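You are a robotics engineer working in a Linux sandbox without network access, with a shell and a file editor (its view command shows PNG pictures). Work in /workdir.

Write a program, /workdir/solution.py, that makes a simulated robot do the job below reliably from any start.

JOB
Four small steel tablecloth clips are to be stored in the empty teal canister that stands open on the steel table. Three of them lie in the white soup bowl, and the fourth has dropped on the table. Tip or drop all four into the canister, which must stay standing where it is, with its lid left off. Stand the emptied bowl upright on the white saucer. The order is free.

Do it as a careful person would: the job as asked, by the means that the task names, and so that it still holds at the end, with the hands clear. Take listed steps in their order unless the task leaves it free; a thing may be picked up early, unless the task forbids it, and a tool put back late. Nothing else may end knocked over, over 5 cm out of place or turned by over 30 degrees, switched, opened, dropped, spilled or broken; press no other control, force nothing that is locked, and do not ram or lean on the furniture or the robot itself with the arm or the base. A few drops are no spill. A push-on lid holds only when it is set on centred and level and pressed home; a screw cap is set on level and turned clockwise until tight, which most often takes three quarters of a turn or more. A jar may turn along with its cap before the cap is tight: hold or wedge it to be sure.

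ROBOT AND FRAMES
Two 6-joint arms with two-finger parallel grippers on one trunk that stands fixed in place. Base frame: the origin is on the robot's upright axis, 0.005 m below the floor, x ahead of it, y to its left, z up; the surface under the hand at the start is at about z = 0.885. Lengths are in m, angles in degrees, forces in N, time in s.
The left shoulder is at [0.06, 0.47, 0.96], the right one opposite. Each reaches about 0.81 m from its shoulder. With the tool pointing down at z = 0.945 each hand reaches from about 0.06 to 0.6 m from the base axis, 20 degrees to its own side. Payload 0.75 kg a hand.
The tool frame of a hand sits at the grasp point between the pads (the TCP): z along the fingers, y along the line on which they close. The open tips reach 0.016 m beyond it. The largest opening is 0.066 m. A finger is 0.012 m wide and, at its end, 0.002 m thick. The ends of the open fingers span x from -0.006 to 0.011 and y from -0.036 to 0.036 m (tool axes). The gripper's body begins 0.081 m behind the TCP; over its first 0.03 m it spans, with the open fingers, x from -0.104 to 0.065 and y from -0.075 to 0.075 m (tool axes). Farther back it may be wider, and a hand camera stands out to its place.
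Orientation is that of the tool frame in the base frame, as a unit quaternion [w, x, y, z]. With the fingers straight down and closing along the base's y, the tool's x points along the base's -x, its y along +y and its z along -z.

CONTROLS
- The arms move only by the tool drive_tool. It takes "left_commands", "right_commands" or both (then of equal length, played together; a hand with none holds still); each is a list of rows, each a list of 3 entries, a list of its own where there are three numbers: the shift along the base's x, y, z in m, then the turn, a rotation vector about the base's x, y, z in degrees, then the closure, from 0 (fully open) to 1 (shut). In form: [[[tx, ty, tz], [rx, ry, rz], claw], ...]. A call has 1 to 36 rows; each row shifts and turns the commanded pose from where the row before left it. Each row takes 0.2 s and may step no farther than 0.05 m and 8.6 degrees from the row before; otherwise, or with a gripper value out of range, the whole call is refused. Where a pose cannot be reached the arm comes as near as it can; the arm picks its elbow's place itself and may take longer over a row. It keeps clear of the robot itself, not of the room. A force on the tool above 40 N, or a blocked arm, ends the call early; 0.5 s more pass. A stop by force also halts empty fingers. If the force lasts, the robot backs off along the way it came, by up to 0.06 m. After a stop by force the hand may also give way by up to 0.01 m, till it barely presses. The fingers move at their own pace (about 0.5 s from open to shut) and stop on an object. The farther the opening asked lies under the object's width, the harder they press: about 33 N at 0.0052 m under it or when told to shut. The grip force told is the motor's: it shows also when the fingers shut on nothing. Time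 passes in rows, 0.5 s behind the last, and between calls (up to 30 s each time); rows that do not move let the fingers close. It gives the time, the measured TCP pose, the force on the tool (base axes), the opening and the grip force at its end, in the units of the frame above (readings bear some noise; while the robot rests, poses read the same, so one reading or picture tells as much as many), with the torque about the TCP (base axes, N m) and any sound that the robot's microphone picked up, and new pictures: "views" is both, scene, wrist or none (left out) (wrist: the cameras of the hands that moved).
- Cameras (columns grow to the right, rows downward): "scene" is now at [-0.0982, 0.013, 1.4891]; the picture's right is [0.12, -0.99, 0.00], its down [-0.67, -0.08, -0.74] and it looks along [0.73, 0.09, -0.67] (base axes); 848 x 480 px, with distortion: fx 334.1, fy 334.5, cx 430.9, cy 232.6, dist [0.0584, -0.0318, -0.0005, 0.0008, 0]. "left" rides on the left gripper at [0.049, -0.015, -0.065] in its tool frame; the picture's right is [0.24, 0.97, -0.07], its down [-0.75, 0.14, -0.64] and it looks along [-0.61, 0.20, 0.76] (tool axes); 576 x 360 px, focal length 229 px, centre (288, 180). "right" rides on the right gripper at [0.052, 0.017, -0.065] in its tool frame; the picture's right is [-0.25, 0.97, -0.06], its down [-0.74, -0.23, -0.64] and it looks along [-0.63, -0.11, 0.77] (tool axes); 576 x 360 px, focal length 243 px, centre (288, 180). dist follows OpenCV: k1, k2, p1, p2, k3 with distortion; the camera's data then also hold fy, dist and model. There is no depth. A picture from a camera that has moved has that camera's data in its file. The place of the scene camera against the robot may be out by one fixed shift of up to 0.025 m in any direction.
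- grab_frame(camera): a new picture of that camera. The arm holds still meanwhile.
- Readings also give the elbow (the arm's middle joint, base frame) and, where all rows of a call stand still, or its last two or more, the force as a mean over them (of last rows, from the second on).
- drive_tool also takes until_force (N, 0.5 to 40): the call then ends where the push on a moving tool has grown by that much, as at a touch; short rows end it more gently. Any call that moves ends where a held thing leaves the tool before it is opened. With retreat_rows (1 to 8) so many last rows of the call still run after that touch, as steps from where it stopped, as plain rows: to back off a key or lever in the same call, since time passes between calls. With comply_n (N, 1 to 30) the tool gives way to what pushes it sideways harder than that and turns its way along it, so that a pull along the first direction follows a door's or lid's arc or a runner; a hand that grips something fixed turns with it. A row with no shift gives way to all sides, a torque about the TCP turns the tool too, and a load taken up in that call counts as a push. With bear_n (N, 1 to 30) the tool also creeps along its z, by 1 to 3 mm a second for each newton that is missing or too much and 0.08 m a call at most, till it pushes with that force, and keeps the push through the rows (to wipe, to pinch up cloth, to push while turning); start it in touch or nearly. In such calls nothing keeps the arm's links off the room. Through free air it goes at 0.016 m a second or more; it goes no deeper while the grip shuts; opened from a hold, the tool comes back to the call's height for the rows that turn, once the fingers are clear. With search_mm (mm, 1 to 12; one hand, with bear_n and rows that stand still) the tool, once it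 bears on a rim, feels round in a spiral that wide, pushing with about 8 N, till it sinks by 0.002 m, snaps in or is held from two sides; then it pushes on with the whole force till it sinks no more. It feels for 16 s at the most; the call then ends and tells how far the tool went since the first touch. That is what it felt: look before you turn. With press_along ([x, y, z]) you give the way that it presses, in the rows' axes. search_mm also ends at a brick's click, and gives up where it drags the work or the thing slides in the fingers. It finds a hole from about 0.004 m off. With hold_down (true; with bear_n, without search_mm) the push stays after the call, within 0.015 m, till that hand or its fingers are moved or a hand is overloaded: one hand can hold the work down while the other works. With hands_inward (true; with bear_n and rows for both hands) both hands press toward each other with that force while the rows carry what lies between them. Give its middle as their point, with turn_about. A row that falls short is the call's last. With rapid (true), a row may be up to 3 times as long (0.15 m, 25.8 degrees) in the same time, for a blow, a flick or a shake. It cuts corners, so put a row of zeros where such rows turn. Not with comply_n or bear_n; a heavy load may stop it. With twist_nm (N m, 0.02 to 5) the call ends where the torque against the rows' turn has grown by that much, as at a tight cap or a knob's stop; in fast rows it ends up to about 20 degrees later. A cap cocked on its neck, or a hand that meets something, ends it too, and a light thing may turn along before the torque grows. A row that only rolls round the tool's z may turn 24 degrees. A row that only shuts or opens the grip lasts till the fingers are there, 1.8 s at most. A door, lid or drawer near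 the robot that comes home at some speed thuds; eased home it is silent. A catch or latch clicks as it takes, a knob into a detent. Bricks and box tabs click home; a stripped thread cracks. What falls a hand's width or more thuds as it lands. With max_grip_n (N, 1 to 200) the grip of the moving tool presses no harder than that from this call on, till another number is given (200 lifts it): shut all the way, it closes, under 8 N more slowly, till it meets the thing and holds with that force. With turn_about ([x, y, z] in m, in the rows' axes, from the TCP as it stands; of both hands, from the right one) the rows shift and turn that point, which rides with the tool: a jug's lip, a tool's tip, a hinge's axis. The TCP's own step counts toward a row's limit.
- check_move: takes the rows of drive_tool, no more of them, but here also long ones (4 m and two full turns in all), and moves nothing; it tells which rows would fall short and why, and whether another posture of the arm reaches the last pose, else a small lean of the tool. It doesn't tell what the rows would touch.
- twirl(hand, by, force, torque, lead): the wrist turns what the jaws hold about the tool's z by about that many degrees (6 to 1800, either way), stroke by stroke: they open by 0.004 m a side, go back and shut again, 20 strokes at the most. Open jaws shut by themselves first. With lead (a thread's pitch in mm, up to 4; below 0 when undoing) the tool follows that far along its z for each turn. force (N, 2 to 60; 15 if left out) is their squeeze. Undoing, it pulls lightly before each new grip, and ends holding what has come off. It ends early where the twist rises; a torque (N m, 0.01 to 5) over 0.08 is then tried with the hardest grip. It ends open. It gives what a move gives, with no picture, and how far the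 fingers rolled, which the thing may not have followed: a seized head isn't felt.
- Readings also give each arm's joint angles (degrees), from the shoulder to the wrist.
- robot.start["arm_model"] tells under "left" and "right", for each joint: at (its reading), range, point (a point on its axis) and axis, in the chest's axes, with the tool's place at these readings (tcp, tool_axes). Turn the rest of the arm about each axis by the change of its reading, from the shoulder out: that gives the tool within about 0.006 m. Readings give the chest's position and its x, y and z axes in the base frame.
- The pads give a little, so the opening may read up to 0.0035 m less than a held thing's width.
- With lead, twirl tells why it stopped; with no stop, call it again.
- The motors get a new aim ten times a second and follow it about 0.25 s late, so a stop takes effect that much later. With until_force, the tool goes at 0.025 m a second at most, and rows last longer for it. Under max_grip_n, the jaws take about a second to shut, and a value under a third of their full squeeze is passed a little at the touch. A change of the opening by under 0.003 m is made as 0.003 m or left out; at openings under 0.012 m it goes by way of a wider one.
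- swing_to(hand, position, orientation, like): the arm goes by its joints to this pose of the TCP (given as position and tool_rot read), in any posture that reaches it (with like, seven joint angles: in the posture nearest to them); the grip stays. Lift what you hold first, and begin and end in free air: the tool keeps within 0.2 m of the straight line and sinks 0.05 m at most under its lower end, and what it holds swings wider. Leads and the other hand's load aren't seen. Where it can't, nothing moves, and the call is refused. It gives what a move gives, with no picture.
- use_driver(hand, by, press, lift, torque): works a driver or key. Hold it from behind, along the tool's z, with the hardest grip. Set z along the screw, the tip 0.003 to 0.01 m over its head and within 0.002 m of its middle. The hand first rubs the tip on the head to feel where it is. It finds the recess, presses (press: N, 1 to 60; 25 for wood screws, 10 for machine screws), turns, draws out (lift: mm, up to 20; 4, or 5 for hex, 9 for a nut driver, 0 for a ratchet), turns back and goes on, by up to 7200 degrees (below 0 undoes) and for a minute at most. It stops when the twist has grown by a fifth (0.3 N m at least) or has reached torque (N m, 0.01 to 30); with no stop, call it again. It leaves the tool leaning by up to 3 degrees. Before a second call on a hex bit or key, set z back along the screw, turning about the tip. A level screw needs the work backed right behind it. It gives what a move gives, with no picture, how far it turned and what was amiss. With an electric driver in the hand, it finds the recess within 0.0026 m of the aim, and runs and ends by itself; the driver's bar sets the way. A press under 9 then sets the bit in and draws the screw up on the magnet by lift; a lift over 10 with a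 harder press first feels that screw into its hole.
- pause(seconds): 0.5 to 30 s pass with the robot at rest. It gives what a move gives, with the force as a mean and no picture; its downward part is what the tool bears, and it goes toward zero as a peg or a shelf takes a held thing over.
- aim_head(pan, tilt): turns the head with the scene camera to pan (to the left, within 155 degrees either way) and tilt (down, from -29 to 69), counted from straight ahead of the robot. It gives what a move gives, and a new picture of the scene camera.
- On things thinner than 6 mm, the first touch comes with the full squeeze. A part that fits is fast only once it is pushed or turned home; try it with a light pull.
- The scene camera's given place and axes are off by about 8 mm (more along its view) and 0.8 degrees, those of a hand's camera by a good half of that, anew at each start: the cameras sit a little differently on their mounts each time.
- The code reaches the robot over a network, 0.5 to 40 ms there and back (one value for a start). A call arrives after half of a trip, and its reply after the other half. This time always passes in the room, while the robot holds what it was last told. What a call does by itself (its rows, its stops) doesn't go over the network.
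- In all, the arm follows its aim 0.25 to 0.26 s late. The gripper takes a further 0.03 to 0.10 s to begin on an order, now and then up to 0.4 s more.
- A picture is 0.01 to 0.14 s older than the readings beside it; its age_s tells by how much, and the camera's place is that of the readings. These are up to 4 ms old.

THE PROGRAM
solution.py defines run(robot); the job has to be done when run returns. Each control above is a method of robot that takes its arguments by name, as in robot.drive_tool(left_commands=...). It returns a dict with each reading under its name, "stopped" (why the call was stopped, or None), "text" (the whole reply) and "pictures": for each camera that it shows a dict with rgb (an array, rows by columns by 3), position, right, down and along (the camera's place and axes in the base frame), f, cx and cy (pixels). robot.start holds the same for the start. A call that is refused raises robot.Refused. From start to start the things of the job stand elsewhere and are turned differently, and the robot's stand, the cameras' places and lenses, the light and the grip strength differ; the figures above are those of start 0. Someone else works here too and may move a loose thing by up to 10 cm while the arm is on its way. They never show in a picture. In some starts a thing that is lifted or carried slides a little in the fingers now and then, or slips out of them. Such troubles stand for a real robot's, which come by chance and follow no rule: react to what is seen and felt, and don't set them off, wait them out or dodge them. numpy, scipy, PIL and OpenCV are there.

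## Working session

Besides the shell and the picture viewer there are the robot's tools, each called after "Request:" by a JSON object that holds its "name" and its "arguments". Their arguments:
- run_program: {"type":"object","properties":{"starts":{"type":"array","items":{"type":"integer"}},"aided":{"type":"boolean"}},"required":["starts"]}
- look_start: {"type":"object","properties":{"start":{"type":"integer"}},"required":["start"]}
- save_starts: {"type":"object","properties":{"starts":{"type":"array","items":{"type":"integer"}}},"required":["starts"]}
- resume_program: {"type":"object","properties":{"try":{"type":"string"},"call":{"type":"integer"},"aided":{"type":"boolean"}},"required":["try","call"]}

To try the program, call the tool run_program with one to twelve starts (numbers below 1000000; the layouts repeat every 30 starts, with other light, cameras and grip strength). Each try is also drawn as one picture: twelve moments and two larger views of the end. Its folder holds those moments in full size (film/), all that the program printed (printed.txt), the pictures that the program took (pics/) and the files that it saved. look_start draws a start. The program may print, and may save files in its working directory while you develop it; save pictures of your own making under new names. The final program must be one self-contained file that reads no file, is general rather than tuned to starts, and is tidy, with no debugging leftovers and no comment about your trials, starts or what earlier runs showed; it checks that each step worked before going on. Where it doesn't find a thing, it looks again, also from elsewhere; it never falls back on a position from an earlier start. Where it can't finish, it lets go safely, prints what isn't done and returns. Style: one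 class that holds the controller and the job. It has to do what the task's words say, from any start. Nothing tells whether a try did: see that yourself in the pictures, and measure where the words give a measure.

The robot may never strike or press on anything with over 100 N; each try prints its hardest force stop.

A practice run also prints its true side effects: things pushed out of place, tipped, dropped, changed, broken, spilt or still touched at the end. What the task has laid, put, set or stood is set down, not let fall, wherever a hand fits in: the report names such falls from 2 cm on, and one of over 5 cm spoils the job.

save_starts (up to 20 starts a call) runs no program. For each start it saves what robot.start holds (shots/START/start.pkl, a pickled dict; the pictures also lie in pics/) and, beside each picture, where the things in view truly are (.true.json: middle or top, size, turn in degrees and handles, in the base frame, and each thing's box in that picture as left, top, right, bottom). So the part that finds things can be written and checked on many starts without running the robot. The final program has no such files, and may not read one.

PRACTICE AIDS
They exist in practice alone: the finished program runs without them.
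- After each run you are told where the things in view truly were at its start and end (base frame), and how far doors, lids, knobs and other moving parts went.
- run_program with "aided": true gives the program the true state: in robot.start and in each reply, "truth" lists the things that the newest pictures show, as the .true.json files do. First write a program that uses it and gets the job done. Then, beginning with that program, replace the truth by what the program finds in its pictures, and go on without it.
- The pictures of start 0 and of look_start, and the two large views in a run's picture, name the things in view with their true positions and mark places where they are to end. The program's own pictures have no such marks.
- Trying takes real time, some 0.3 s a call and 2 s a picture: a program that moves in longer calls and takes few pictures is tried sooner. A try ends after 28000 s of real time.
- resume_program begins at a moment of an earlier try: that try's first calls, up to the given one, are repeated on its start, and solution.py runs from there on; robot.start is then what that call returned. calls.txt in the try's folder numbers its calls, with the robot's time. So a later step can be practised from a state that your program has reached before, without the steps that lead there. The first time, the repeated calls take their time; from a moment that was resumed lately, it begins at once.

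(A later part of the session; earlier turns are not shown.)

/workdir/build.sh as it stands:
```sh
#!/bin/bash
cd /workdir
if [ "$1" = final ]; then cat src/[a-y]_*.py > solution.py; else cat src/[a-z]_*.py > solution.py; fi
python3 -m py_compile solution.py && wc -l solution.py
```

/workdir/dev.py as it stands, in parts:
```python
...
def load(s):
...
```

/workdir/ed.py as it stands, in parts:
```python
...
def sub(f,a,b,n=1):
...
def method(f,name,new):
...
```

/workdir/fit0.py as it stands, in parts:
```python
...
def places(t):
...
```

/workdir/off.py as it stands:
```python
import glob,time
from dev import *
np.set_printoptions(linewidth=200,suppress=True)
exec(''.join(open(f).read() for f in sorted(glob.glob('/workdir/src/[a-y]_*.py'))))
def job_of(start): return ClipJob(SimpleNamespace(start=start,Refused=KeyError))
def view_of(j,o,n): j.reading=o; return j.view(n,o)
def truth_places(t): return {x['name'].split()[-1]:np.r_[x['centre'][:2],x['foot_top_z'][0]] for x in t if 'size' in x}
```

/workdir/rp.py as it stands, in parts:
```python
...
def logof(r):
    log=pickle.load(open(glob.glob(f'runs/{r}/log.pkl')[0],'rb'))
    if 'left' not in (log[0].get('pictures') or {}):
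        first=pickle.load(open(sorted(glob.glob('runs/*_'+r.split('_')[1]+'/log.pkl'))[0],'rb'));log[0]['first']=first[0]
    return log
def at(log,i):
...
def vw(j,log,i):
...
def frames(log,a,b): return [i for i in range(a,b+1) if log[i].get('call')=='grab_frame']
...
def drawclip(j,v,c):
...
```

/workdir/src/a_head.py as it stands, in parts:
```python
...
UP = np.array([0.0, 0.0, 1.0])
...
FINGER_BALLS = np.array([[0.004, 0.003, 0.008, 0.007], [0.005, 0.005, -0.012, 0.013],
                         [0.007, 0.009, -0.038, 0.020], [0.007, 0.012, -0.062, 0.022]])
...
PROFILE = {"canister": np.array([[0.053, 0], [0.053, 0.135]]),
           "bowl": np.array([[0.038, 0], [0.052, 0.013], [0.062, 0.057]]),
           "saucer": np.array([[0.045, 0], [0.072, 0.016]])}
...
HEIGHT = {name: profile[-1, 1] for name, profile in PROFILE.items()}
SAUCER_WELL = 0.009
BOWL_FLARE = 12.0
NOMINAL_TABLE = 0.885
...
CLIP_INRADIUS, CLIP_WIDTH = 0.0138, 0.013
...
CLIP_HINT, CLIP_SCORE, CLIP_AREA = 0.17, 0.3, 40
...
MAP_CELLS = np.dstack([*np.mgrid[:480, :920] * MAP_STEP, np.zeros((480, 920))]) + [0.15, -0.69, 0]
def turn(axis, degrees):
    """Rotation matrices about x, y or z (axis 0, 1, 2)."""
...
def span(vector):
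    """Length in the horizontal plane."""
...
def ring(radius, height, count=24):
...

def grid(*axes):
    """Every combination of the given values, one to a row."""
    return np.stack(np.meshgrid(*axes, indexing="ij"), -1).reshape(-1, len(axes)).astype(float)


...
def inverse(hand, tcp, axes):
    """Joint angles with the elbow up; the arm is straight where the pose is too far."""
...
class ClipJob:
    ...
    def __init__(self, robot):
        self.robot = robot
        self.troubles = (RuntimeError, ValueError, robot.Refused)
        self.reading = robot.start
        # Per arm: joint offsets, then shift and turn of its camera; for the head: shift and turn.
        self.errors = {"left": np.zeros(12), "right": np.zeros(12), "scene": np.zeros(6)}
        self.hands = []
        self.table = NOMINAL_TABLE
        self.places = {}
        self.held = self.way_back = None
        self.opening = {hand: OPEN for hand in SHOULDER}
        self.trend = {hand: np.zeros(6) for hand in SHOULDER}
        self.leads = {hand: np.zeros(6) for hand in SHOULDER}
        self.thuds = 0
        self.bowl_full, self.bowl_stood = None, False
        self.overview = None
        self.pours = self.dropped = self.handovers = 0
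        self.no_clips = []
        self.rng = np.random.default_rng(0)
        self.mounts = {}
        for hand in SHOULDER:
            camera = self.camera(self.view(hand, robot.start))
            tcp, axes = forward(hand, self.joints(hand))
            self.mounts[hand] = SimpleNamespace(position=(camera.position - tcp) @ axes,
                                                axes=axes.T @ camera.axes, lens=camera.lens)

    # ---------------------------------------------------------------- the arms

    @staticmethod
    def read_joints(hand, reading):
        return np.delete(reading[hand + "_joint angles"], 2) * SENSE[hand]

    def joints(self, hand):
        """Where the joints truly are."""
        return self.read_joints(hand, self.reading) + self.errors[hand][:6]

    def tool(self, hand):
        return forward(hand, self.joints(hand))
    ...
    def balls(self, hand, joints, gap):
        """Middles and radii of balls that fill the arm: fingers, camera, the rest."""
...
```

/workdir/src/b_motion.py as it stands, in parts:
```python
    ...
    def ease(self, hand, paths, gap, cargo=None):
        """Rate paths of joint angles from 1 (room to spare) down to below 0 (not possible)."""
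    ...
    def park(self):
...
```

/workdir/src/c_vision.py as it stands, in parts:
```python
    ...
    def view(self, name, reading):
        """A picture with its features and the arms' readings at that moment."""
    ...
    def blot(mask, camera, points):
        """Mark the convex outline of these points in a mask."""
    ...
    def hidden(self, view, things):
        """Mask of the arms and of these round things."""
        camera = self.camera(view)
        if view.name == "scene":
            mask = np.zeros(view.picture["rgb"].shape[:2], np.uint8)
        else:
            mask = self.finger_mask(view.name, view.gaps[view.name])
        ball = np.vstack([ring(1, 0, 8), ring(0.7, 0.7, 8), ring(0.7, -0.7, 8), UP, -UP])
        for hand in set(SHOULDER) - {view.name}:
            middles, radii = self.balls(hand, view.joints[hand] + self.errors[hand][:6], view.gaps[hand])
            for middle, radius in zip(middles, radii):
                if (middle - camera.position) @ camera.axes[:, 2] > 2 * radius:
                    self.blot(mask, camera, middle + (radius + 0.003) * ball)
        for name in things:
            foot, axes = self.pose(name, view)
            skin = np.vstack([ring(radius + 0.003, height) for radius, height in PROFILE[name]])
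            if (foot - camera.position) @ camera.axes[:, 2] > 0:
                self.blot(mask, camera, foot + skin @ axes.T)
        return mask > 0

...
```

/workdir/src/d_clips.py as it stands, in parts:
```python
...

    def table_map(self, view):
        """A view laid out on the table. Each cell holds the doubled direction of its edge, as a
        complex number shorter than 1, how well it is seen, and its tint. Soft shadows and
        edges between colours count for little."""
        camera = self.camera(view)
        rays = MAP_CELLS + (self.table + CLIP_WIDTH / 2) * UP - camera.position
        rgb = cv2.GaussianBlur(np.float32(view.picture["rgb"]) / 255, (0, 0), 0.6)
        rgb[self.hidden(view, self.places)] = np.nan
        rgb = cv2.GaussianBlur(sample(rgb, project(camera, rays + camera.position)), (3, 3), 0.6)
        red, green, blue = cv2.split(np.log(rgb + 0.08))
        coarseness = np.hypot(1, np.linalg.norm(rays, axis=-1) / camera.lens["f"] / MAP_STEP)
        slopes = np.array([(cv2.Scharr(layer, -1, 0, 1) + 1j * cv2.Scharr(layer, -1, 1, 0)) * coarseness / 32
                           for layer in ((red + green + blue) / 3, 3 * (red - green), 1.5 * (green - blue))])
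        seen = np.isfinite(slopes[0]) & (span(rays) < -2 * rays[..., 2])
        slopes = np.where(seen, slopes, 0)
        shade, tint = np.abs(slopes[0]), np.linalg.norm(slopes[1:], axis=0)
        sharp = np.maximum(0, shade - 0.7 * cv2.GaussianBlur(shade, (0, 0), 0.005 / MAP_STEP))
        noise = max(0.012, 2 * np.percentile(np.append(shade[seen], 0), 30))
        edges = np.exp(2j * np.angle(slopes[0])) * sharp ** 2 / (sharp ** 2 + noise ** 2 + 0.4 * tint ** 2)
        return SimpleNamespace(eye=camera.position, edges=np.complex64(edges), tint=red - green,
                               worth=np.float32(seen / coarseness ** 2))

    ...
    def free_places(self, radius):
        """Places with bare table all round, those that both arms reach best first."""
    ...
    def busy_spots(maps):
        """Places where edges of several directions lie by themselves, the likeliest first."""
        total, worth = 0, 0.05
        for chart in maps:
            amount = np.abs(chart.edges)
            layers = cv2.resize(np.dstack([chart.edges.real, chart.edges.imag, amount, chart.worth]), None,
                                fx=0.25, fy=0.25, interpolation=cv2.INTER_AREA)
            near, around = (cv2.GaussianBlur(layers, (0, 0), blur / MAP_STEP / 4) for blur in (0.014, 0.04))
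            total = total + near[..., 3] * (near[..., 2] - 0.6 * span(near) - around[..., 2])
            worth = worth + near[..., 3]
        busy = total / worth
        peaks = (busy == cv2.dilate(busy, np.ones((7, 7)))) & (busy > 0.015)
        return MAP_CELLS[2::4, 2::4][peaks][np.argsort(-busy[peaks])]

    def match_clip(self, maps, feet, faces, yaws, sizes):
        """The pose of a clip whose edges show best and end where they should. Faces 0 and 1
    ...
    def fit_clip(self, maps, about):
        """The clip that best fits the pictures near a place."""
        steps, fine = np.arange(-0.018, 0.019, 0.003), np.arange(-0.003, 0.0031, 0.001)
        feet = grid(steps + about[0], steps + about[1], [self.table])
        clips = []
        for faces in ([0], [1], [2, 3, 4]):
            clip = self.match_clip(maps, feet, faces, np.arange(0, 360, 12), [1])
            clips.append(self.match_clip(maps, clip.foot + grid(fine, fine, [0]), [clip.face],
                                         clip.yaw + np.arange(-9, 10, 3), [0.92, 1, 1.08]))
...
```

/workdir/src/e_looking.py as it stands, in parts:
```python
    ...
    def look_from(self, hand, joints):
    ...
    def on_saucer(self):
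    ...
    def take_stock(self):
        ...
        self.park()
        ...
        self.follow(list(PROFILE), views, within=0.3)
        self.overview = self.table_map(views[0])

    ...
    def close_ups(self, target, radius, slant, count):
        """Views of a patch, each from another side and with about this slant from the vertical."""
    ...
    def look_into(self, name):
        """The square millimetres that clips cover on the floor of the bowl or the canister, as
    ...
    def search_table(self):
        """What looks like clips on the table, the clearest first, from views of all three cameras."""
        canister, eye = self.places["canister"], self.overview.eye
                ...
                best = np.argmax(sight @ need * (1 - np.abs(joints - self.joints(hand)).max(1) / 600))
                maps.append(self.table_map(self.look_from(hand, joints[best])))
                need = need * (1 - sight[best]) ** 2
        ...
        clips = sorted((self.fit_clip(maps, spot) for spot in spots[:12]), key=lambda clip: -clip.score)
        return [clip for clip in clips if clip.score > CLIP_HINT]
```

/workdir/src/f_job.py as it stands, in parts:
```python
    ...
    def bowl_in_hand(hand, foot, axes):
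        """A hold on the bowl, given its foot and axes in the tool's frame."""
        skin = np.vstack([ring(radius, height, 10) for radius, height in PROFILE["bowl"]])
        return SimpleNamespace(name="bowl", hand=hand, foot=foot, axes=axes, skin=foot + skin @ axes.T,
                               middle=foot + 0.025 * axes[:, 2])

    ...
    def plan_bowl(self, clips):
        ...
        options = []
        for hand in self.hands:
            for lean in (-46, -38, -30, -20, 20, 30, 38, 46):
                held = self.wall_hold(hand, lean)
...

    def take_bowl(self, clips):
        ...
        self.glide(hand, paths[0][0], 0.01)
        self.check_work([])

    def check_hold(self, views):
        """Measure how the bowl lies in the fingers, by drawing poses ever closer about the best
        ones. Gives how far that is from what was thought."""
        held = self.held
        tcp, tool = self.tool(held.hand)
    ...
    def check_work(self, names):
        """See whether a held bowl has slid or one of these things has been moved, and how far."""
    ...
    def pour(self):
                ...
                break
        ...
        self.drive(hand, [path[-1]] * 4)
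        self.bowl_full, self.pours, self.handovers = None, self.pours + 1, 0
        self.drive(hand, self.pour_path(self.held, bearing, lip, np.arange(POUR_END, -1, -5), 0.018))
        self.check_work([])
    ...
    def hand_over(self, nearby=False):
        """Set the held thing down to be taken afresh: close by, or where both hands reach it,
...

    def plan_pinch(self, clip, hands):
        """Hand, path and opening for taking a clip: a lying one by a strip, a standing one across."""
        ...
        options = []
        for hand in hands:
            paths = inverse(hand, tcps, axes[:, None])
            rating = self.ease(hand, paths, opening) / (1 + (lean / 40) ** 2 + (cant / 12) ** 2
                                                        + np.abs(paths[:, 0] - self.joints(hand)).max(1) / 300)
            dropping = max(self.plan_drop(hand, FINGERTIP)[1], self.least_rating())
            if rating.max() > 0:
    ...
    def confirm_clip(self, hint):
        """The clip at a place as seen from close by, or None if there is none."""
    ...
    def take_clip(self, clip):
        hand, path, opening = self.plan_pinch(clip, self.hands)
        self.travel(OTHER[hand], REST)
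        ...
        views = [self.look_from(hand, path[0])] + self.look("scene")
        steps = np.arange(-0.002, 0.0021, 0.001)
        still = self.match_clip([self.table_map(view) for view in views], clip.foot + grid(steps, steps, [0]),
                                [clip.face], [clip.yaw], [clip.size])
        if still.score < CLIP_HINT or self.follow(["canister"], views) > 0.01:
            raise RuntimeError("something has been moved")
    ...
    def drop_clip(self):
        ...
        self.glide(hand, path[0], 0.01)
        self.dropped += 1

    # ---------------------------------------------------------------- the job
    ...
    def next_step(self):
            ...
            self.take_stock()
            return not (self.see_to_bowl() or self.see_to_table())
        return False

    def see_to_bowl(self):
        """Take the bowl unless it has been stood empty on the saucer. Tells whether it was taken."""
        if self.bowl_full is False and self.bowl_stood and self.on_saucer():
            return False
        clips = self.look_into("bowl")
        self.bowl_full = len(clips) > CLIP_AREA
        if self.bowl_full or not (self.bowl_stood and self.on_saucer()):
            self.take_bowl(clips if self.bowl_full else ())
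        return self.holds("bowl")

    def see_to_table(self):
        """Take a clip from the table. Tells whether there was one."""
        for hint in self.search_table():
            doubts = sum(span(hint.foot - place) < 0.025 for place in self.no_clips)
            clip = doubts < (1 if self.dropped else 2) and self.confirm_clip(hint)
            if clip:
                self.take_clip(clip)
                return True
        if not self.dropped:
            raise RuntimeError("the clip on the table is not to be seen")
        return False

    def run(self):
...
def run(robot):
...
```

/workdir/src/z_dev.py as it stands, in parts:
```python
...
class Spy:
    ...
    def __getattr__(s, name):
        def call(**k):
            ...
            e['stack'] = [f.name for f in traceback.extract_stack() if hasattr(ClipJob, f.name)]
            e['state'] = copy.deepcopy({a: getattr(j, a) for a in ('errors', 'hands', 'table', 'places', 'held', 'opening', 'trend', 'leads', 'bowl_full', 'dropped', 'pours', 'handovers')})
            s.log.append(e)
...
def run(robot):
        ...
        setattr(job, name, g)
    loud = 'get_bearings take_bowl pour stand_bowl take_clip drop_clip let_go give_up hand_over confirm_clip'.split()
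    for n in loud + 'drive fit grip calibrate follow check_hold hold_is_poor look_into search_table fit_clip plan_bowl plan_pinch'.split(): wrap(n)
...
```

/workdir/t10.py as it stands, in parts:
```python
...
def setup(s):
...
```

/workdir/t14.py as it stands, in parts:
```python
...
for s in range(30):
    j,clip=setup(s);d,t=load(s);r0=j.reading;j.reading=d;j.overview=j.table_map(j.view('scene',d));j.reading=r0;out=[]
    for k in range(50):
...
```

View /workdir/v/a.png

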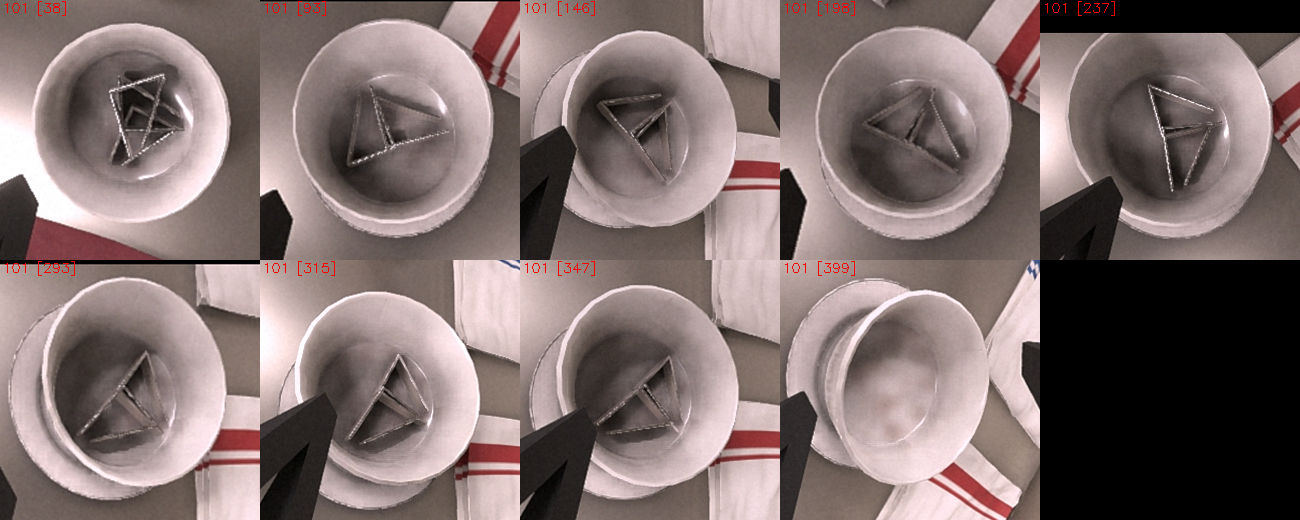

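```bash
cd /workdir && cp -r src /tmp/src_020 && python3 - <<'E'
from ed import *
sub('a_head.py','SAUCER_WELL = 0.009\n','SAUCER_WELL, BOWL_FLOOR = 0.009, 0.0075\n')
sub('a_head.py','self.pours = self.dropped = self.handovers = 0','self.pours = self.picks = self.dropped = self.handovers = 0')
sub('a_head.py','''def grid(*axes):''','''def shell(name, count=24, margin=0.0):
    """Points on the outside of a round thing, from its foot."""
    return np.vstack([ring(radius + margin, height, count) for radius, height in PROFILE[name]])


def grid(*axes):''')
sub('c_vision.py','''            skin = np.vstack([ring(radius + 0.003, height) for radius, height in PROFILE[name]])
''','')
sub('c_vision.py','self.blot(mask, camera, foot + skin @ axes.T)','self.blot(mask, camera, foot + shell(name, margin=0.003) @ axes.T)')
sub('f_job.py','''        skin = np.vstack([ring(radius, height, 10) for radius, height in PROFILE["bowl"]])
        return SimpleNamespace(name="bowl", hand=hand, foot=foot, axes=axes, skin=foot + skin @ axes.T,
''','''        return SimpleNamespace(name="bowl", hand=hand, foot=foot, axes=axes, skin=foot + shell("bowl", 10) @ axes.T,
''')
sub('d_clips.py','''    def table_map(self, view):
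        """A view laid out on the table. Each cell holds the doubled direction of its edge, as a
        complex number shorter than 1, how well it is seen, and its tint. Soft shadows and
        edges between colours count for little."""
        camera = self.camera(view)
        rays = MAP_CELLS + (self.table + CLIP_WIDTH / 2) * UP - camera.position
''','''    def table_map(self, view, in_bowl=False):
        """A view laid out on the table or the bowl's floor. Each cell holds the doubled direction of
        its edge, as a complex number shorter than 1, how well it is seen, and its tint. Soft shadows
        and edges between colours count for little."""
        camera = self.camera(view)
        level = self.places["bowl"][2] + BOWL_FLOOR if in_bowl else self.table
        rays = MAP_CELLS + (level + CLIP_WIDTH / 2) * UP - camera.position
''')
sub('d_clips.py','rgb[self.hidden(view, self.places)] = np.nan','rgb[self.hidden(view, ["canister"] if in_bowl else self.places)] = np.nan')
sub('d_clips.py','''    @staticmethod
    def busy_spots(maps):''','''    def busy_spots(self, maps):''')
sub('d_clips.py','return MAP_CELLS[2::4, 2::4][peaks][np.argsort(-busy[peaks])]','return MAP_CELLS[2::4, 2::4][peaks][np.argsort(-busy[peaks])] + self.table * UP')
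sub('d_clips.py','feet = grid(steps + about[0], steps + about[1], [self.table])','feet = about + grid(steps, steps, [0])')
sub('z_dev.py',"'pours', ","'pours', 'picks', 'bowl_stood', ")
sub('z_dev.py',"hand_over confirm_clip","hand_over confirm_clip pick_from_bowl")
E
cat > t23.py <<'E'
from rp import *
ims=[]
for r in sys.argv[1:]:
    log=logof(r)
    for i in frames(log,1,len(log)-1):
        if 'look_into' in log[i]['stack'] and 'see_to_bowl' in log[i]['stack'] and log[i]['args']['camera']!='scene':
            j=at(log,i);v=vw(j,log,i);m=j.table_map(v,True)
            c=max((j.fit_clip([m],p) for p in j.places['bowl']+ring(.012,BOWL_FLOOR,4)),key=lambda c:c.score)
            im=drawclip(j,v,c);cv2.putText(im,f'{r[9:]} [{i}] {c.score:.2f} f{c.face:.0f} {span(c.foot-j.places["bowl"]):.3f}',(2,12),0,.45,(255,0,0));ims.append(im)
ims+=[ims[0]*0]*(-len(ims)%6)
cv2.imwrite('v/a.png',np.vstack([np.hstack(ims[k:k+6]) for k in range(0,len(ims),6)]))
E
python3 t23.py 020_start101 020_start94 020_start114 020_start93
```

```text
(no output)
```

View /workdir/v/a.png

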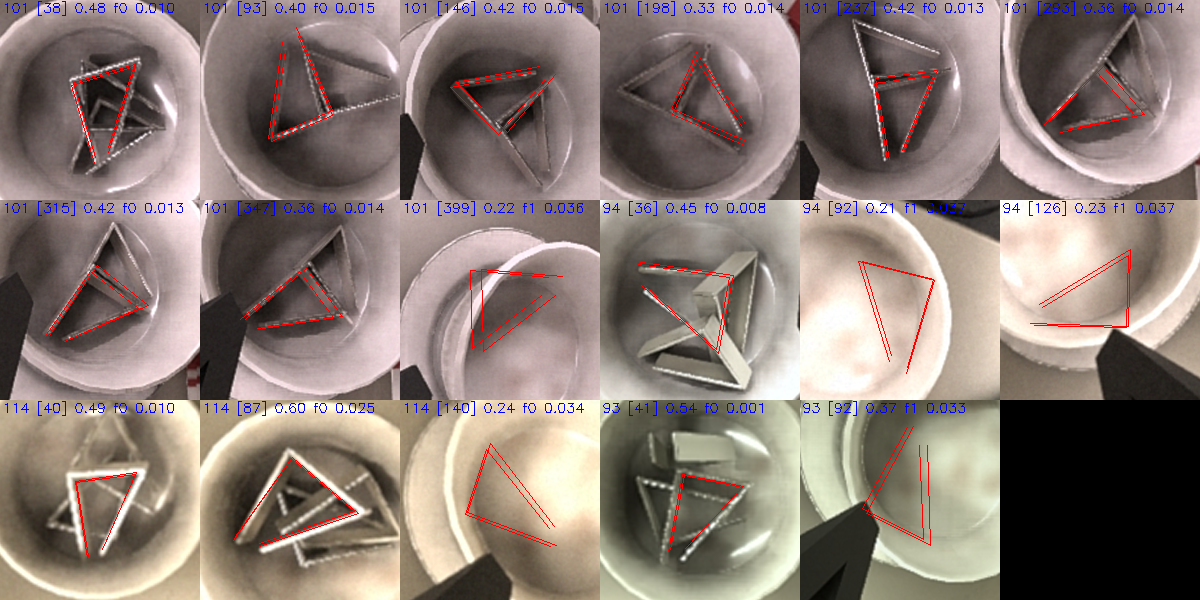

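```bash
cd /workdir && python3 - <<'E'
from ed import *
sub('a_head.py','self.pours = self.picks = self.dropped','self.pours = self.dropped')
sub('a_head.py','self.bowl_full, self.bowl_stood = None, False','self.bowl_full, self.bowl_stood, self.bowl_tipped = None, False, False')
sub('z_dev.py',"'picks'","'bowl_tipped'")
sub('d_clips.py','def table_map(self, view, in_bowl=False):','def floor_map(self, view, level):')
sub('d_clips.py','''        level = self.places["bowl"][2] + BOWL_FLOOR if in_bowl else self.table
''','')
sub('d_clips.py','if in_bowl else self.places','if level > self.table else self.places')
sub('e_looking.py','self.table_map(views[0])','self.floor_map(views[0], self.table)')
sub('e_looking.py','self.table_map(self.look_from(hand, joints[best]))','self.floor_map(self.look_from(hand, joints[best]), self.table)')
sub('e_looking.py','''        return [clip for clip in clips if clip.score > CLIP_HINT]''','''        return [clip.foot for clip in clips if clip.score > CLIP_HINT]''')
sub('e_looking.py','"""What looks like clips on the table, the clearest first,','"""Where clips seem to lie on the table, the clearest first,')
method('f_job.py','confirm_clip','''    def confirm_clip(self, place, slant):
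        """The clip at a place as seen from close by, or None if there is none."""
        views = self.close_ups(place + CLIP_WIDTH / 2 * UP, 0.05, slant, 2)
        clip = self.fit_clip([self.floor_map(view, place[2]) for view in views], place)
        if clip.score > CLIP_SCORE:
            return clip
        self.no_clips.append(place)
        self.park()
        return None
''')
sub('f_job.py','''        steps = np.arange(-0.002, 0.0021, 0.001)
        still = self.match_clip([self.table_map(view) for view in views], clip.foot + grid(steps, steps, [0]),
                                [clip.face], [clip.yaw], [clip.size])
''','''        maps, steps = [self.floor_map(view, clip.foot[2]) for view in views], np.linspace(-0.002, 0.002, 5)
        still = self.match_clip(maps, clip.foot + grid(steps, steps, [0]), [clip.face], [clip.yaw], [clip.size])
''')
sub('f_job.py','''            rating = self.ease(hand, paths, opening) / (1 + (lean / 40) ** 2 + (cant / 12) ** 2
                                                        + np.abs(paths[:, 0] - self.joints(hand)).max(1) / 300)
''','''            rating = np.minimum(self.ease(hand, paths, opening), self.from_bowl_wall(hand, paths, opening) / 0.01)
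            rating /= 1 + (lean / 40) ** 2 + (cant / 12) ** 2 + np.abs(paths[:, 0] - self.joints(hand)).max(1) / 300
''')
sub('f_job.py','''    def plan_pinch(self, clip, hands):''','''    def from_bowl_wall(self, hand, paths, opening):
        """For each path, how far the fingers stay from the bowl's wall, inside or outside it."""
        middles, radii = self.balls(hand, paths, opening)
        count = 2 * len(FINGER_BALLS)
        distances = cdist(middles[..., :count, :].reshape(-1, 3), self.places["bowl"] + shell("bowl", 36)).min(1)
        return (distances.reshape(len(paths), -1, count) - radii[:count]).min((1, 2))

    def plan_pinch(self, clip):''')
sub('f_job.py','''        for hand in hands:
            paths = inverse(hand, tcps''','''        for hand in self.hands:
            paths = inverse(hand, tcps''')
sub('f_job.py','self.plan_pinch(clip, self.hands)','self.plan_pinch(clip)')
sub('f_job.py','''        self.bowl_full, self.pours, self.handovers = None, self.pours + 1, 0
''','''        self.bowl_full, self.bowl_tipped, self.pours, self.handovers = None, True, self.pours + 1, 0
''')
sub('f_job.py','''        self.check_work([])

    def carry(''','''        self.check_work([])
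        if self.pours > 1:
            # Clips that stick have to be picked out, for which the bowl must stand within easy reach.
            self.hand_over()

    def carry(''')
sub('f_job.py','''        self.dropped += 1
''','''        self.table_clip_stored |= not self.bowl_full
''')
sub('a_head.py','''        self.pours = self.dropped = self.handovers = 0
''','''        self.table_clip_stored = False
        self.pours = self.handovers = 0
''')
sub('z_dev.py',"'dropped'","'table_clip_stored'")
method('f_job.py','see_to_bowl','''    def see_to_bowl(self):
        """Unless the bowl has been stood empty on the saucer, take it, or a clip that tipping has
        left in it. Tells whether something was taken."""
        standing = self.bowl_stood and self.on_saucer()
        if standing and self.bowl_full is False:
            return False
        clips = self.look_into("bowl")
        self.bowl_full = len(clips) > CLIP_AREA
        if self.bowl_full and self.bowl_tipped:
            self.pick_from_bowl()
        if not self.held and (self.bowl_full or not standing):
            self.take_bowl(clips if self.bowl_full else ())
        return self.held is not None

    def pick_from_bowl(self):
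        """Take a clip out of the bowl. If that fails, the bowl is due to be tipped again."""
        self.bowl_tipped = False
        clip = self.confirm_clip(self.places["bowl"] + BOWL_FLOOR * UP, slant=14)
        if clip:
            self.take_clip(clip)
            self.bowl_tipped = True
''')
method('f_job.py','see_to_table','''    def see_to_table(self):
        """Take a clip from the table. Tells whether there was one."""
        for place in self.search_table():
            doubts = sum(span(place - other) < 0.025 for other in self.no_clips)
            clip = doubts < (1 if self.table_clip_stored else 2) and self.confirm_clip(place, slant=28)
            if clip:
                self.take_clip(clip)
                return True
        if not self.table_clip_stored:
            raise RuntimeError("the clip on the table is not to be seen")
        return False
''')
E
sed -i "s/'dropped'/'hands'/" res.py
cat > t24.py <<'E'
from rp import *
from t10 import setup
rng=np.random.default_rng(0)
for s in range(30):
    j,clip=setup(s);d,t=load(s);r0=j.reading;j.reading=d;j.overview=j.floor_map(j.view('scene',d),j.table);j.reading=r0;out=[]
    j.places['bowl']=j.places['saucer']+SAUCER_WELL*UP;j.plan_pinch(clip)
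    for p in (j.places['saucer']+SAUCER_WELL*UP,j.free_places(.062)[0]):
        j.places['bowl']=p;ok=0
        for k in range(6):
            ax=turn(2,60*k);foot=p+BOWL_FLOOR*UP+ax@[.013,.005,0]
            try: j.plan_pinch(SimpleNamespace(foot=foot,axes=ax,face=0,size=1));ok+=1
            except RuntimeError: pass
        out+=[p[:2].round(2),ok]
    print(s,*out,end=' | ' if s%3<2 else '\n')
E
python3 t24.py; sed -i "s/j.table_map(j.view('scene',d))/j.floor_map(j.view('scene',d),j.table)/" t14.py
```

```text
0 [ 0.62 -0.17] 5 [0.39 0.04] 6 | 1 [ 0.68 -0.24] 5 [ 0.34 -0.01] 6 | 2 [ 0.67 -0.14] 0 [0.38 0.02] 6
3 [ 0.65 -0.16] 3 [0.4  0.09] 6 | 4 [0.51 0.07] 6 [ 0.29 -0.05] 6 | 5 [0.63 0.17] 5 [0.31 0.01] 6
6 [ 0.63 -0.25] 6 [0.33 0.01] 6 | 7 [ 0.64 -0.12] 3 [ 0.31 -0.14] 6 | 8 [ 0.64 -0.17] 3 [0.34 0.14] 6
9 [0.72 0.25] 1 [0.35 0.1 ] 6 | 10 [ 0.66 -0.13] 0 [ 0.35 -0.07] 6 | 11 [ 0.66 -0.18] 4 [0.31 0.08] 6
12 [0.64 0.17] 5 [0.34 0.02] 6 | 13 [ 0.64 -0.09] 0 [0.32 0.15] 6 | 14 [ 0.63 -0.17] 5 [0.45 0.1 ] 6
15 [ 0.7  -0.18] 0 [ 0.38 -0.17] 6 | 16 [0.73 0.37] 3 [ 0.47 -0.27] 6 | 17 [0.64 0.12] 2 [ 0.39 -0.04] 6
18 [ 0.7  -0.17] 0 [ 0.39 -0.17] 6 | 19 [ 0.57 -0.1 ] 6 [ 0.27 -0.15] 6 | 20 [ 0.64 -0.1 ] 1 [ 0.28 -0.05] 6
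21 [ 0.6  -0.09] 6 [ 0.27 -0.14] 6 | 22 [ 0.68 -0.16] 0 [0.37 0.1 ] 6 | 23 [ 0.64 -0.1 ] 0 [ 0.33 -0.07] 6
24 [ 0.7  -0.18] 0 [0.35 0.1 ] 6 | 25 [0.52 0.03] 6 [0.31 0.22] 6 | 26 [ 0.68 -0.18] 1 [ 0.33 -0.14] 6
27 [ 0.65 -0.23] 6 [0.33 0.07] 6 | 28 [0.62 0.08] 2 [ 0.35 -0.07] 6 | 29 [0.6  0.04] 1 [ 0.32 -0.14] 6
```

```bash
cd /workdir && sed -n 86,94p runs/020_start101/calls.txt; grep -n "^\[8[6-9]\]\|^\[9[0-2]\]" runs/020_start101/trace.txt | cut -c1-100; python3 res.py 020_start101 90 <<'E'
job.bowl_stood=job.bowl_tipped=True
job.run()
E
python3 -c "import solution"
```

```text
86 159.7 s drive_tool
87 165.9 s drive_tool
88 167.1 s drive_tool
89 170.6 s drive_tool
90 172.4 s drive_tool
91 172.4 s grab_frame
92 178.2 s drive_tool
93 178.2 s grab_frame
94 178.3 s grab_frame
87:[86]     drive glide right err [-1.6 -0.2 -1.9] [ 0.1 -0.2  0.7 -0.1 -0.4  0.1] h 0.125 gap 0.025
88:[88]     drive travel left err [ 0.1  1.5 -1.9] [ 0.5  0.   0.4 -0.2 -0.1  0.3] h 0.324 gap 0.065
89:[88]    grip ('left', 0.066) 0.0659 0.2
90:[89]     drive travel right err [ 0.8 -0.8  2.4] [-0.2  0.3 -0.8 -0.   0.4  0.2] h 0.328 gap 0.02
91:[90]    grip ('right', 0.066) 0.0659 0.1
92:[91]    fit canister [scene] <foot=[0.393, -0.064, 0.876] in_view=104 support=0.9615>
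93:[91]    fit bowl [scene] <foot=[0.662, -0.169, 0.884] in_view=78 support=0.9615>
94:[91]    fit saucer [scene] <foot=[0.662, -0.172, 0.876] in_view=33 support=1.0000>
95:[91]    follow 0.0030 0.0s
96:[92]     drive travel right err [-2.8 -1.1 -4.1] [-0.  -1.2  2.9  0.2 -1.6 -0.5] h 0.200 gap 0.06
```

Request:
{"name": "resume_program", "arguments": {"try": "020_start101", "call": 90}}

```text
start 101: the program ran to its end; ended at 345 s after 108 calls; force stops 0; side effects: used soup bowl tipped; picture: runs/021_start101/film.png
truly, at the start (base frame, m): tablecloth clip middle [0.504, -0.278, 0.89], turned -94.0 degrees; canister middle [0.392, -0.068, 0.943], turned 155.0 degrees; tablecloth clip middle [0.498, -0.256, 0.902], turned -54.0 degrees; tablecloth clip middle [0.5, -0.248, 0.89], turned 21.0 degrees; tablecloth clip middle [0.451, 0.083, 0.882], turned -91.0 degrees; soup bowl middle [0.491, -0.266, 0.905], turned -86.0 degrees; saucer middle [0.659, -0.178, 0.884], turned -2.0 degrees; stained napkin middle [0.451, 0.412, 0.877], its own corners [[0.218, 0.499, 0.877], [0.358, 0.182, 0.877], [0.683, 0.323, 0.877], [0.542, 0.647, 0.878]], 99% lying open
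truly, at the end (base frame, m): tablecloth clip middle [0.409, -0.087, 1.034], turned -39.0 degrees; canister middle [0.384, -0.069, 0.943], turned 162.0 degrees; tablecloth clip middle [0.386, -0.065, 1.012], turned 44.0 degrees; tablecloth clip middle [0.451, 0.083, 0.882], turned -91.0 degrees; soup bowl middle [0.388, -0.08, 1.036], turned -68.0 degrees; saucer middle [0.659, -0.178, 0.884], turned -2.0 degrees; stained napkin middle [0.451, 0.412, 0.877], its own corners [[0.218, 0.499, 0.877], [0.358, 0.182, 0.877], [0.683, 0.323, 0.877], [0.542, 0.647, 0.878]], 99% lying open; napkin middle [0.517, -0.555, 0.876], its own corners [[0.333, -0.365, 0.878], [0.331, -0.729, 0.877], [0.691, -0.738, 0.877], [0.694, -0.374, 0.877]], 100% lying open
Trying again: the bowl is no longer where it stood
Trying again: the bowl is no longer where it stood
Trying again: the bowl is no longer where it stood
Trying again: the bowl is no longer where it stood
Trying again: the bowl is no longer where it stood
Trying again: the bowl is no longer where it stood
Trying again: the bowl is no longer where it stood
Trying again: the bowl is no longer where it stood
Trying again: the bowl is no longer where it stood
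Trying again: the bowl is no longer where it stood
Trying again: the bowl is no longer where it stood
Trying again: the bowl is no longer where it stood
Trying again: the bowl is no longer where it stood
Trying again: the bowl is no longer where it stood
Trying again: the bowl is no longer where it stood
Not done: the bowl has not been seen empty.
Not done: the bowl does not stand on the saucer.
Not done: a clip may still lie outside the canister.
```

```bash
cd /workdir && head -50 runs/021_start101/trace.txt | cut -c1-170; cat > sheet.py <<'E'
from rp import *
log=logof(sys.argv[1]);ims=[]
for i in frames(log,int(sys.argv[2]),int(sys.argv[3])):
    n=log[i]['args']['camera'];im=log[i]['pictures'][n]['rgb'][...,::-1].copy()
    if n=='scene': im=im[60:360,200:680].copy()
    im=cv2.resize(im,(480,300));cv2.putText(im,f'[{i}] {n}',(2,12),0,.45,(0,0,255));ims.append(im)
ims+=[ims[0]*0]*(-len(ims)%3)
cv2.imwrite('v/a.png',np.vstack([np.hstack(ims[k:k+3]) for k in range(0,len(ims),3)]))
E
python3 sheet.py 021_start101 12 32
```

```text
[0]    grip ('left', 0.066) 0.0659 0.1
[0]    grip ('right', 0.066) 0.0659 0.0
[1]    fit canister [scene] <foot=[0.393, -0.064, 0.876] in_view=104 support=0.9615>
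[1]    fit bowl [scene] <foot=[0.662, -0.169, 0.884] in_view=78 support=0.9615>
[1]    fit saucer [scene] <foot=[0.662, -0.172, 0.876] in_view=33 support=1.0000>
[1]    follow 0.0001 0.0s
[2]     drive travel right err [-0.5 -0.5 -2.5] [-0.1 -0.3  1.   0.5 -0.5 -0.7] h 0.173 gap 0.0659 F 26
[4]    fit bowl [right,scene] <foot=[0.663, -0.17, 0.884] in_view=102 support=0.9510>
[4]    follow 0.0016 0.0s
[4]    grip ('left', 0.066) 0.0659 0.0
[5]     drive travel right err [-2.4  3.2 -1.8] [ 0.7 -0.6  0.9 -0.  -0.3  0.6] h 0.324 gap 0.0659 F 8
[5]    grip ('right', 0.066) 0.0659 0.1
[5]    look_into arr(1203, 3) 0.2s
[5] > pick_from_bowl
[5] > confirm_clip
[6]     drive travel right err [ 4.7 -1.2  3.6] [-0.2  0.5 -1.5 -0.7  0.5  1.1] h 0.133 gap 0.0659 F 5
[8]     drive travel right err [-2.  -0.2 -0.3] [-0.  -0.5  1.   0.1 -0.2 -0.8] h 0.113 gap 0.0659 F 29
[9]    clip <foot=[0.657, -0.158, 0.892] face=0.0000 yaw=57.0000 score=0.2951>
[9]    grip ('left', 0.066) 0.0659 0.1
[10]     drive travel right err [-0.3  0.3  0.3] [ 0.1 -0.1 -0.  -0.1  0.   0.3] h 0.326 gap 0.0659 F 17
[10]    grip ('right', 0.066) 0.0659 0.2
[10] > take_bowl
[10]    plan_bowl [<hand=right foot=[0.036, -0.041, 0.046]>,[arr(3, 6),arr(3, 6),arr(10, 6)]] 0.1s
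[11]     drive travel left err [0.  1.7 1.5] [ 0.3  0.1 -0.6  0.4  0.7 -0.3] h 0.399 gap 0.0659 F 5
[12]    grip ('right', 0.03) 0.03 0.0
[13]     drive travel right err [0.9 0.3 2.4] [ 0.  -0.1 -0.2 -0.2 -0.1 -0. ] h 0.112 gap 0.03 F 10
[15]    fit bowl [scene,left] <foot=[0.662, -0.169, 0.884] in_view=141 support=0.9362>
[15]    fit canister [scene,left] <foot=[0.394, -0.064, 0.876] in_view=208 support=0.9423>
[15]    follow 0.0013 0.0s
[16]     drive glide right err [-1.3 -1.2 -2.8] [-0.1 -0.   0.5  0.4  0.  -0.4] h 0.080 gap 0.03 F 20
[17]     drive settle right err [ 0.8  0.5 -0.6] [ 0.1  0.2 -0.2 -0.2 -0.1  0.4] h 0.083 gap 0.03 F 19
[18]     drive glide right err [ 0.5 -2.2 -0.4] [-0.2 -0.   0.  -0.1  0.2 -0.4] h 0.053 gap 0.03 F 20
[19]    grip ('right', 0) 0.0078 32.7
[20]     drive glide right err [-0.5 -1.7 -0.3] [-0.1 -0.3  0.7  0.1 -0.5 -0.2] h 0.078 gap 0.0078 F 14
[21]     drive glide right err [2.  1.3 4.3] [ 0.1  0.1 -0.9 -0.2  0.2  0.2] h 0.132 gap 0.0078 F 26
[24]    check_hold 0.0053 0.8s
[24]    follow 0 0.0s
[24] > pour
[24]    hold_is_poor False 0.0s
[25]     drive travel right err [-1.4 -0.2 -3.1] [ 0.  -0.4  1.1  0.1 -1.   0.8] h 0.212 gap 0.0078 F 3
[28]    check_hold 0.0024 0.7s
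[28]    fit canister [scene,left] <foot=[0.394, -0.064, 0.876] in_view=108 support=0.9259>
[28]    follow 0.0003 0.0s
[28]    hold_is_poor False 0.0s
[29]     drive settle right err [-0.2 -0.9  0.4] [-0.  -0.1  0.   0.2  0.2 -0.4] h 0.202 gap 0.0078 F 5
[30]     drive pour right err [-0.7  1.2 -0.2] [ 0.1  0.1 -0.1  0.1 -0.1 -0. ] h 0.226 gap 0.0074 F 18
[31]     drive pour right err [ 1.1  0.2 -2.3] [-0.   0.4 -0.2 -0.2  0.3  0.3] h 0.236 gap 0.0074 F 10
[34]    check_hold 0.0082 0.7s
[34]    fit canister [scene,left] <foot=[0.394, -0.064, 0.876] in_view=132 support=0.9091>
[34]    follow 0.0005 0.0s
```

View /workdir/v/a.png

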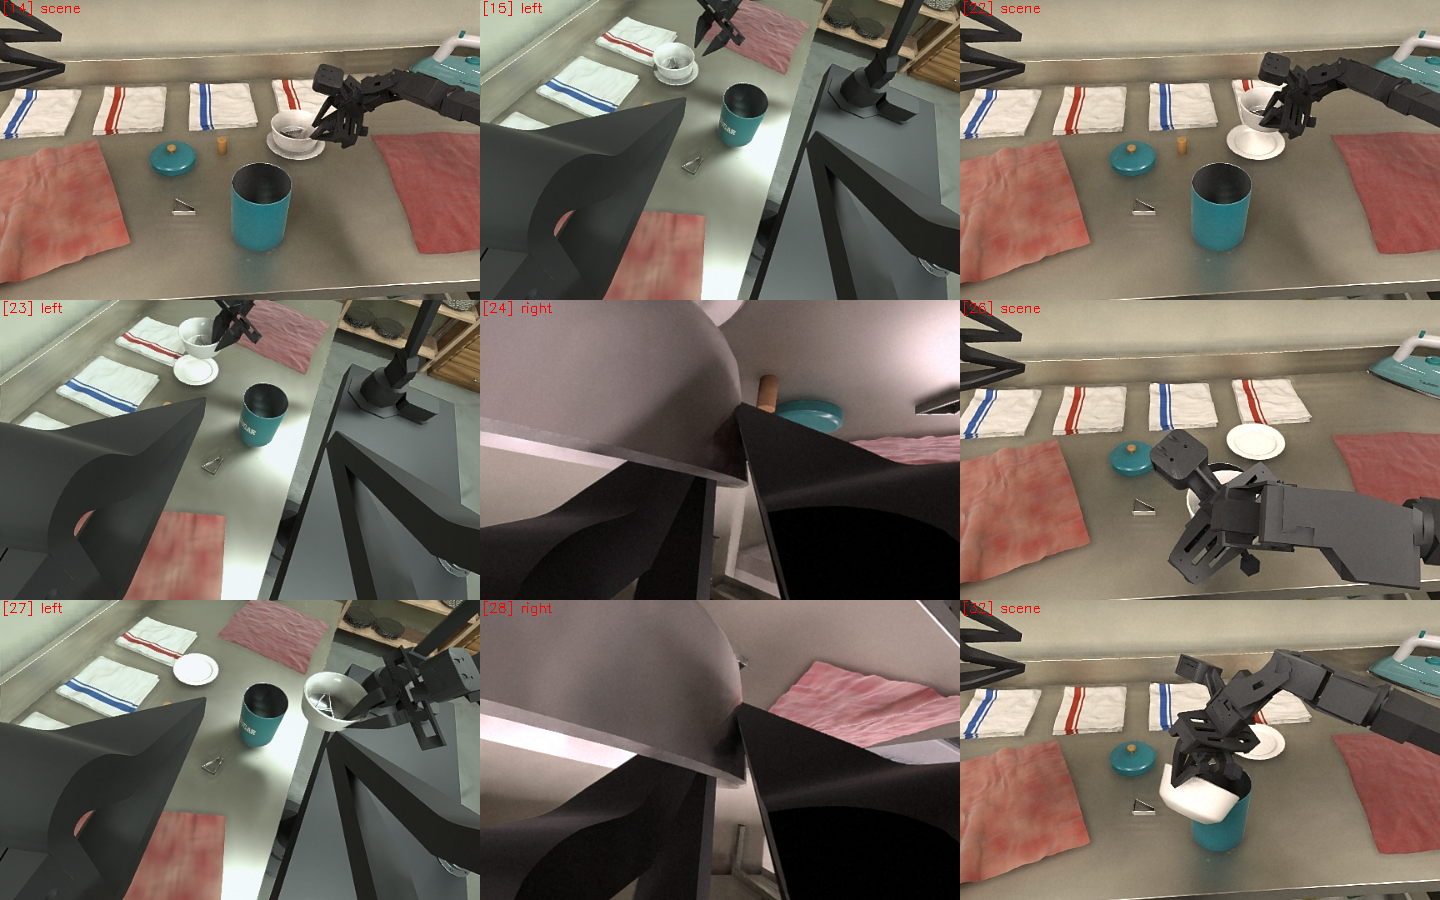

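```bash
cd /workdir && sed -n 51,125p runs/021_start101/trace.txt | grep -v "fit \|grip ('left\|follow" | cut -c1-150; python3 sheet.py 021_start101 61 80
```

```text
[34]    hold_is_poor False 0.0s
[35]     drive settle right err [-1.  -0.1  1.6] [ 0.1 -0.3  0.2  0.  -0.2 -0.1] h 0.244 gap 0.0074 F 27
[36]     drive pour right err [-0.5 -0.3 -1.6] [ 0.   0.1  0.2  0.   0.1 -0.1] h 0.247 gap 0.0074 F 5
[37]     drive pour right err [ 0.4  0.8 -1.8] [-0.   0.4 -0.1  0.4  0.1  0.1] h 0.253 gap 0.0074 F 16
[38]     drive pour right err [ 0.5 -1.5  2.5] [-0.2 -0.6  0.4 -0.2 -0.4 -0.3] h 0.258 gap 0.007 F 2
[39]     drive pour right err [-0.6  1.   0.9] [ 0.1  0.2 -0.4  0.3  0.2  0.1] h 0.250 gap 0.007 F 4
[40]     drive pour right err [ 0.7 -0.   0.6] [-0.1 -0.1  0.   0.  -0.2 -0.1] h 0.238 gap 0.007 F 4
[41]     drive pour right err [ 0.5 -0.5 -1.5] [-0.1  0.2  0.   0.1  0.2  0.4] h 0.236 gap 0.007 F 10
[43]     drive pour right err [-0.5  0.5  0.6] [ 0.   0.1 -0.3  0.1  0.3 -0.1] h 0.225 gap 0.007 F 22
[46]    check_hold 0.0062 0.7s
[46] > hand_over
[47]     drive travel right err [0.  0.3 0.2] [ 0.2  0.1 -0.1 -0.5  0.1  0.4] h 0.121 gap 0.0066 F 8
[50]    check_hold 0.0080 0.8s
[51]     drive travel right err [-0.3 -3.3  0.1] [-0.1 -0.6  0.9  0.1 -0.1 -0.1] h 0.120 gap 0.0066 F 27
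[52]     drive glide right err [-1.1  0.3 -3.6] [ 0.1  0.4 -0.1  0.2  0.1 -0. ] h 0.066 gap 0.0066 F 24
[53]     drive glide right err [1.7 1.6 2.3] [-0.1  0.2 -0.7  0.1  0.2 -0.3] h 0.047 gap 0.0066 F 5
[54]     drive glide right err [1.6 2.  5.7] [ 0.2 -0.5  0.3 -1.3 -0.9  0.8] h 0.046 gap 0.0066 F 21
[55]    grip ('right', 0.017599999999999998) 0.0179 0.0
[56]    grip ('right', 0.0289) 0.0289 0.1
[57]     drive glide right err [-0.6 -0.3 -2.8] [ 0.   0.2  0.1  0.2  0.1 -0.8] h 0.108 gap 0.0289 F 22
[58]     drive travel left err [ 1.6 -0.   0.2] [ 0.   0.4 -0.4 -0.   0.2 -0.3] h 0.326 gap 0.0659 F 16
[59]     drive travel right err [-0.6 -1.4 -0.2] [-0.5 -0.2  0.2  0.2 -0.1 -0.1] h 0.326 gap 0.0289 F 15
[60]    grip ('right', 0.066) 0.0659 0.1
[62]     drive travel left err [-2.7  0.5  1. ] [-0.2 -0.3  0.3 -0.2  0.2 -0.4] h 0.198 gap 0.0659 F 21
[64]    grip ('right', 0.066) 0.0659 0.0
[65]     drive travel left err [ 1.1 -0.1 -2.8] [-0.3  0.1  0.5  0.4 -0.3  0.3] h 0.323 gap 0.0659 F 17
[65]    look_into arr(900, 3) 0.2s
[65] > pick_from_bowl
[65] > confirm_clip
[66]     drive travel left err [ 2.  -1.5  3.4] [ 0.2  0.5 -1.5 -0.2  0.8 -0.1] h 0.146 gap 0.0659 F 23
[68]     drive travel left err [ 0.1  0.8 -2.5] [-0.  -0.1  0.5  0.3 -0.2  0.1] h 0.140 gap 0.0659 F 19
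[69]    clip <foot=[0.306, 0.103, 0.883] face=0.0000 yaw=72.0000 score=0.4543>
[69] > take_clip
[69]    plan_pinch [left,arr(3, 6),0.0220] 0.0s
[71]     drive travel left err [ 0.6 -0.1 -2.4] [ 0.1  0.3 -0.1 -0.1 -0.   0.3] h 0.097 gap 0.0222 F 21
[74]     drive glide left err [-0.4 -1.8  2.3] [-0.2  0.3 -0.9  0.1  0.9 -0.4] h 0.049 gap 0.0222 F 20
[75]     drive settle left err [-0.9  0.2 -1.7] [-0.2 -0.2  0.7  0.3 -0.8 -0.1] h 0.045 gap 0.0222 F 20
[76]     drive glide left err [-0.8  1.3  2.2] [ 0.1 -0.7  0.7 -0.2 -0.4  0.4] h 0.027 gap 0.0222 F 7
[77]     drive settle left err [ 0.6 -0.2 -0. ] [ 0.1  0.2 -0.3 -0.1  0.3 -0.2] h 0.024 gap 0.0222 F 17
[79]     drive glide left err [-1.   2.1 -8. ] [ 0.   0.8  0.4  0.1 -0.1 -0.3] h 0.038 gap 0.0008 F 14
[80]     drive lift left err [ 1.9 -1.4  3.3] [ 0.1  0.  -0.7  0.  -0.1 -0.1] h 0.202 gap 0.0008 F 27
[80] > drop_clip
[81]     drive travel left err [ 0.6 -0.4 -3.7] [ 0.1  0.6 -0.5 -0.1  0.6  0.4] h 0.211 gap 0.0008 F 9
[84]     drive glide left err [-2.1 -0.7 -4.7] [-0.2  0.4 -0.2 -0.1  0.5  0.3] h 0.164 gap 0.0008 F 31
[85]     drive settle left err [1.2 0.9 6.8] [ 0.1 -0.7  0.2  0.1 -0.6 -0.3] h 0.176 gap 0.0008 F 23
[86]     drive settle left err [0.5 1.7 4.5] [ 0.1 -0.5  0.   0.   0.1  0.1] h 0.173 gap 0.0008 F 20
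[87]     drive settle left err [ 1.   0.8 -0.7] [0.1 0.  0.  0.  0.  0.1] h 0.168 gap 0.0008 F 22
[91]     drive glide left err [-3.8 -2.7  2.6] [-0.4 -0.4  0.5 -0.1 -0.9  0.1] h 0.217 gap 0.0363 F 28
[91]    grip ('right', 0.066) 0.0659 0.0
[92]     drive travel left err [ 1.4 -2.  -3.7] [-0.6  0.2  0.6  0.2 -0.3 -0.6] h 0.322 gap 0.0367 F 13
[94] > let_go
```

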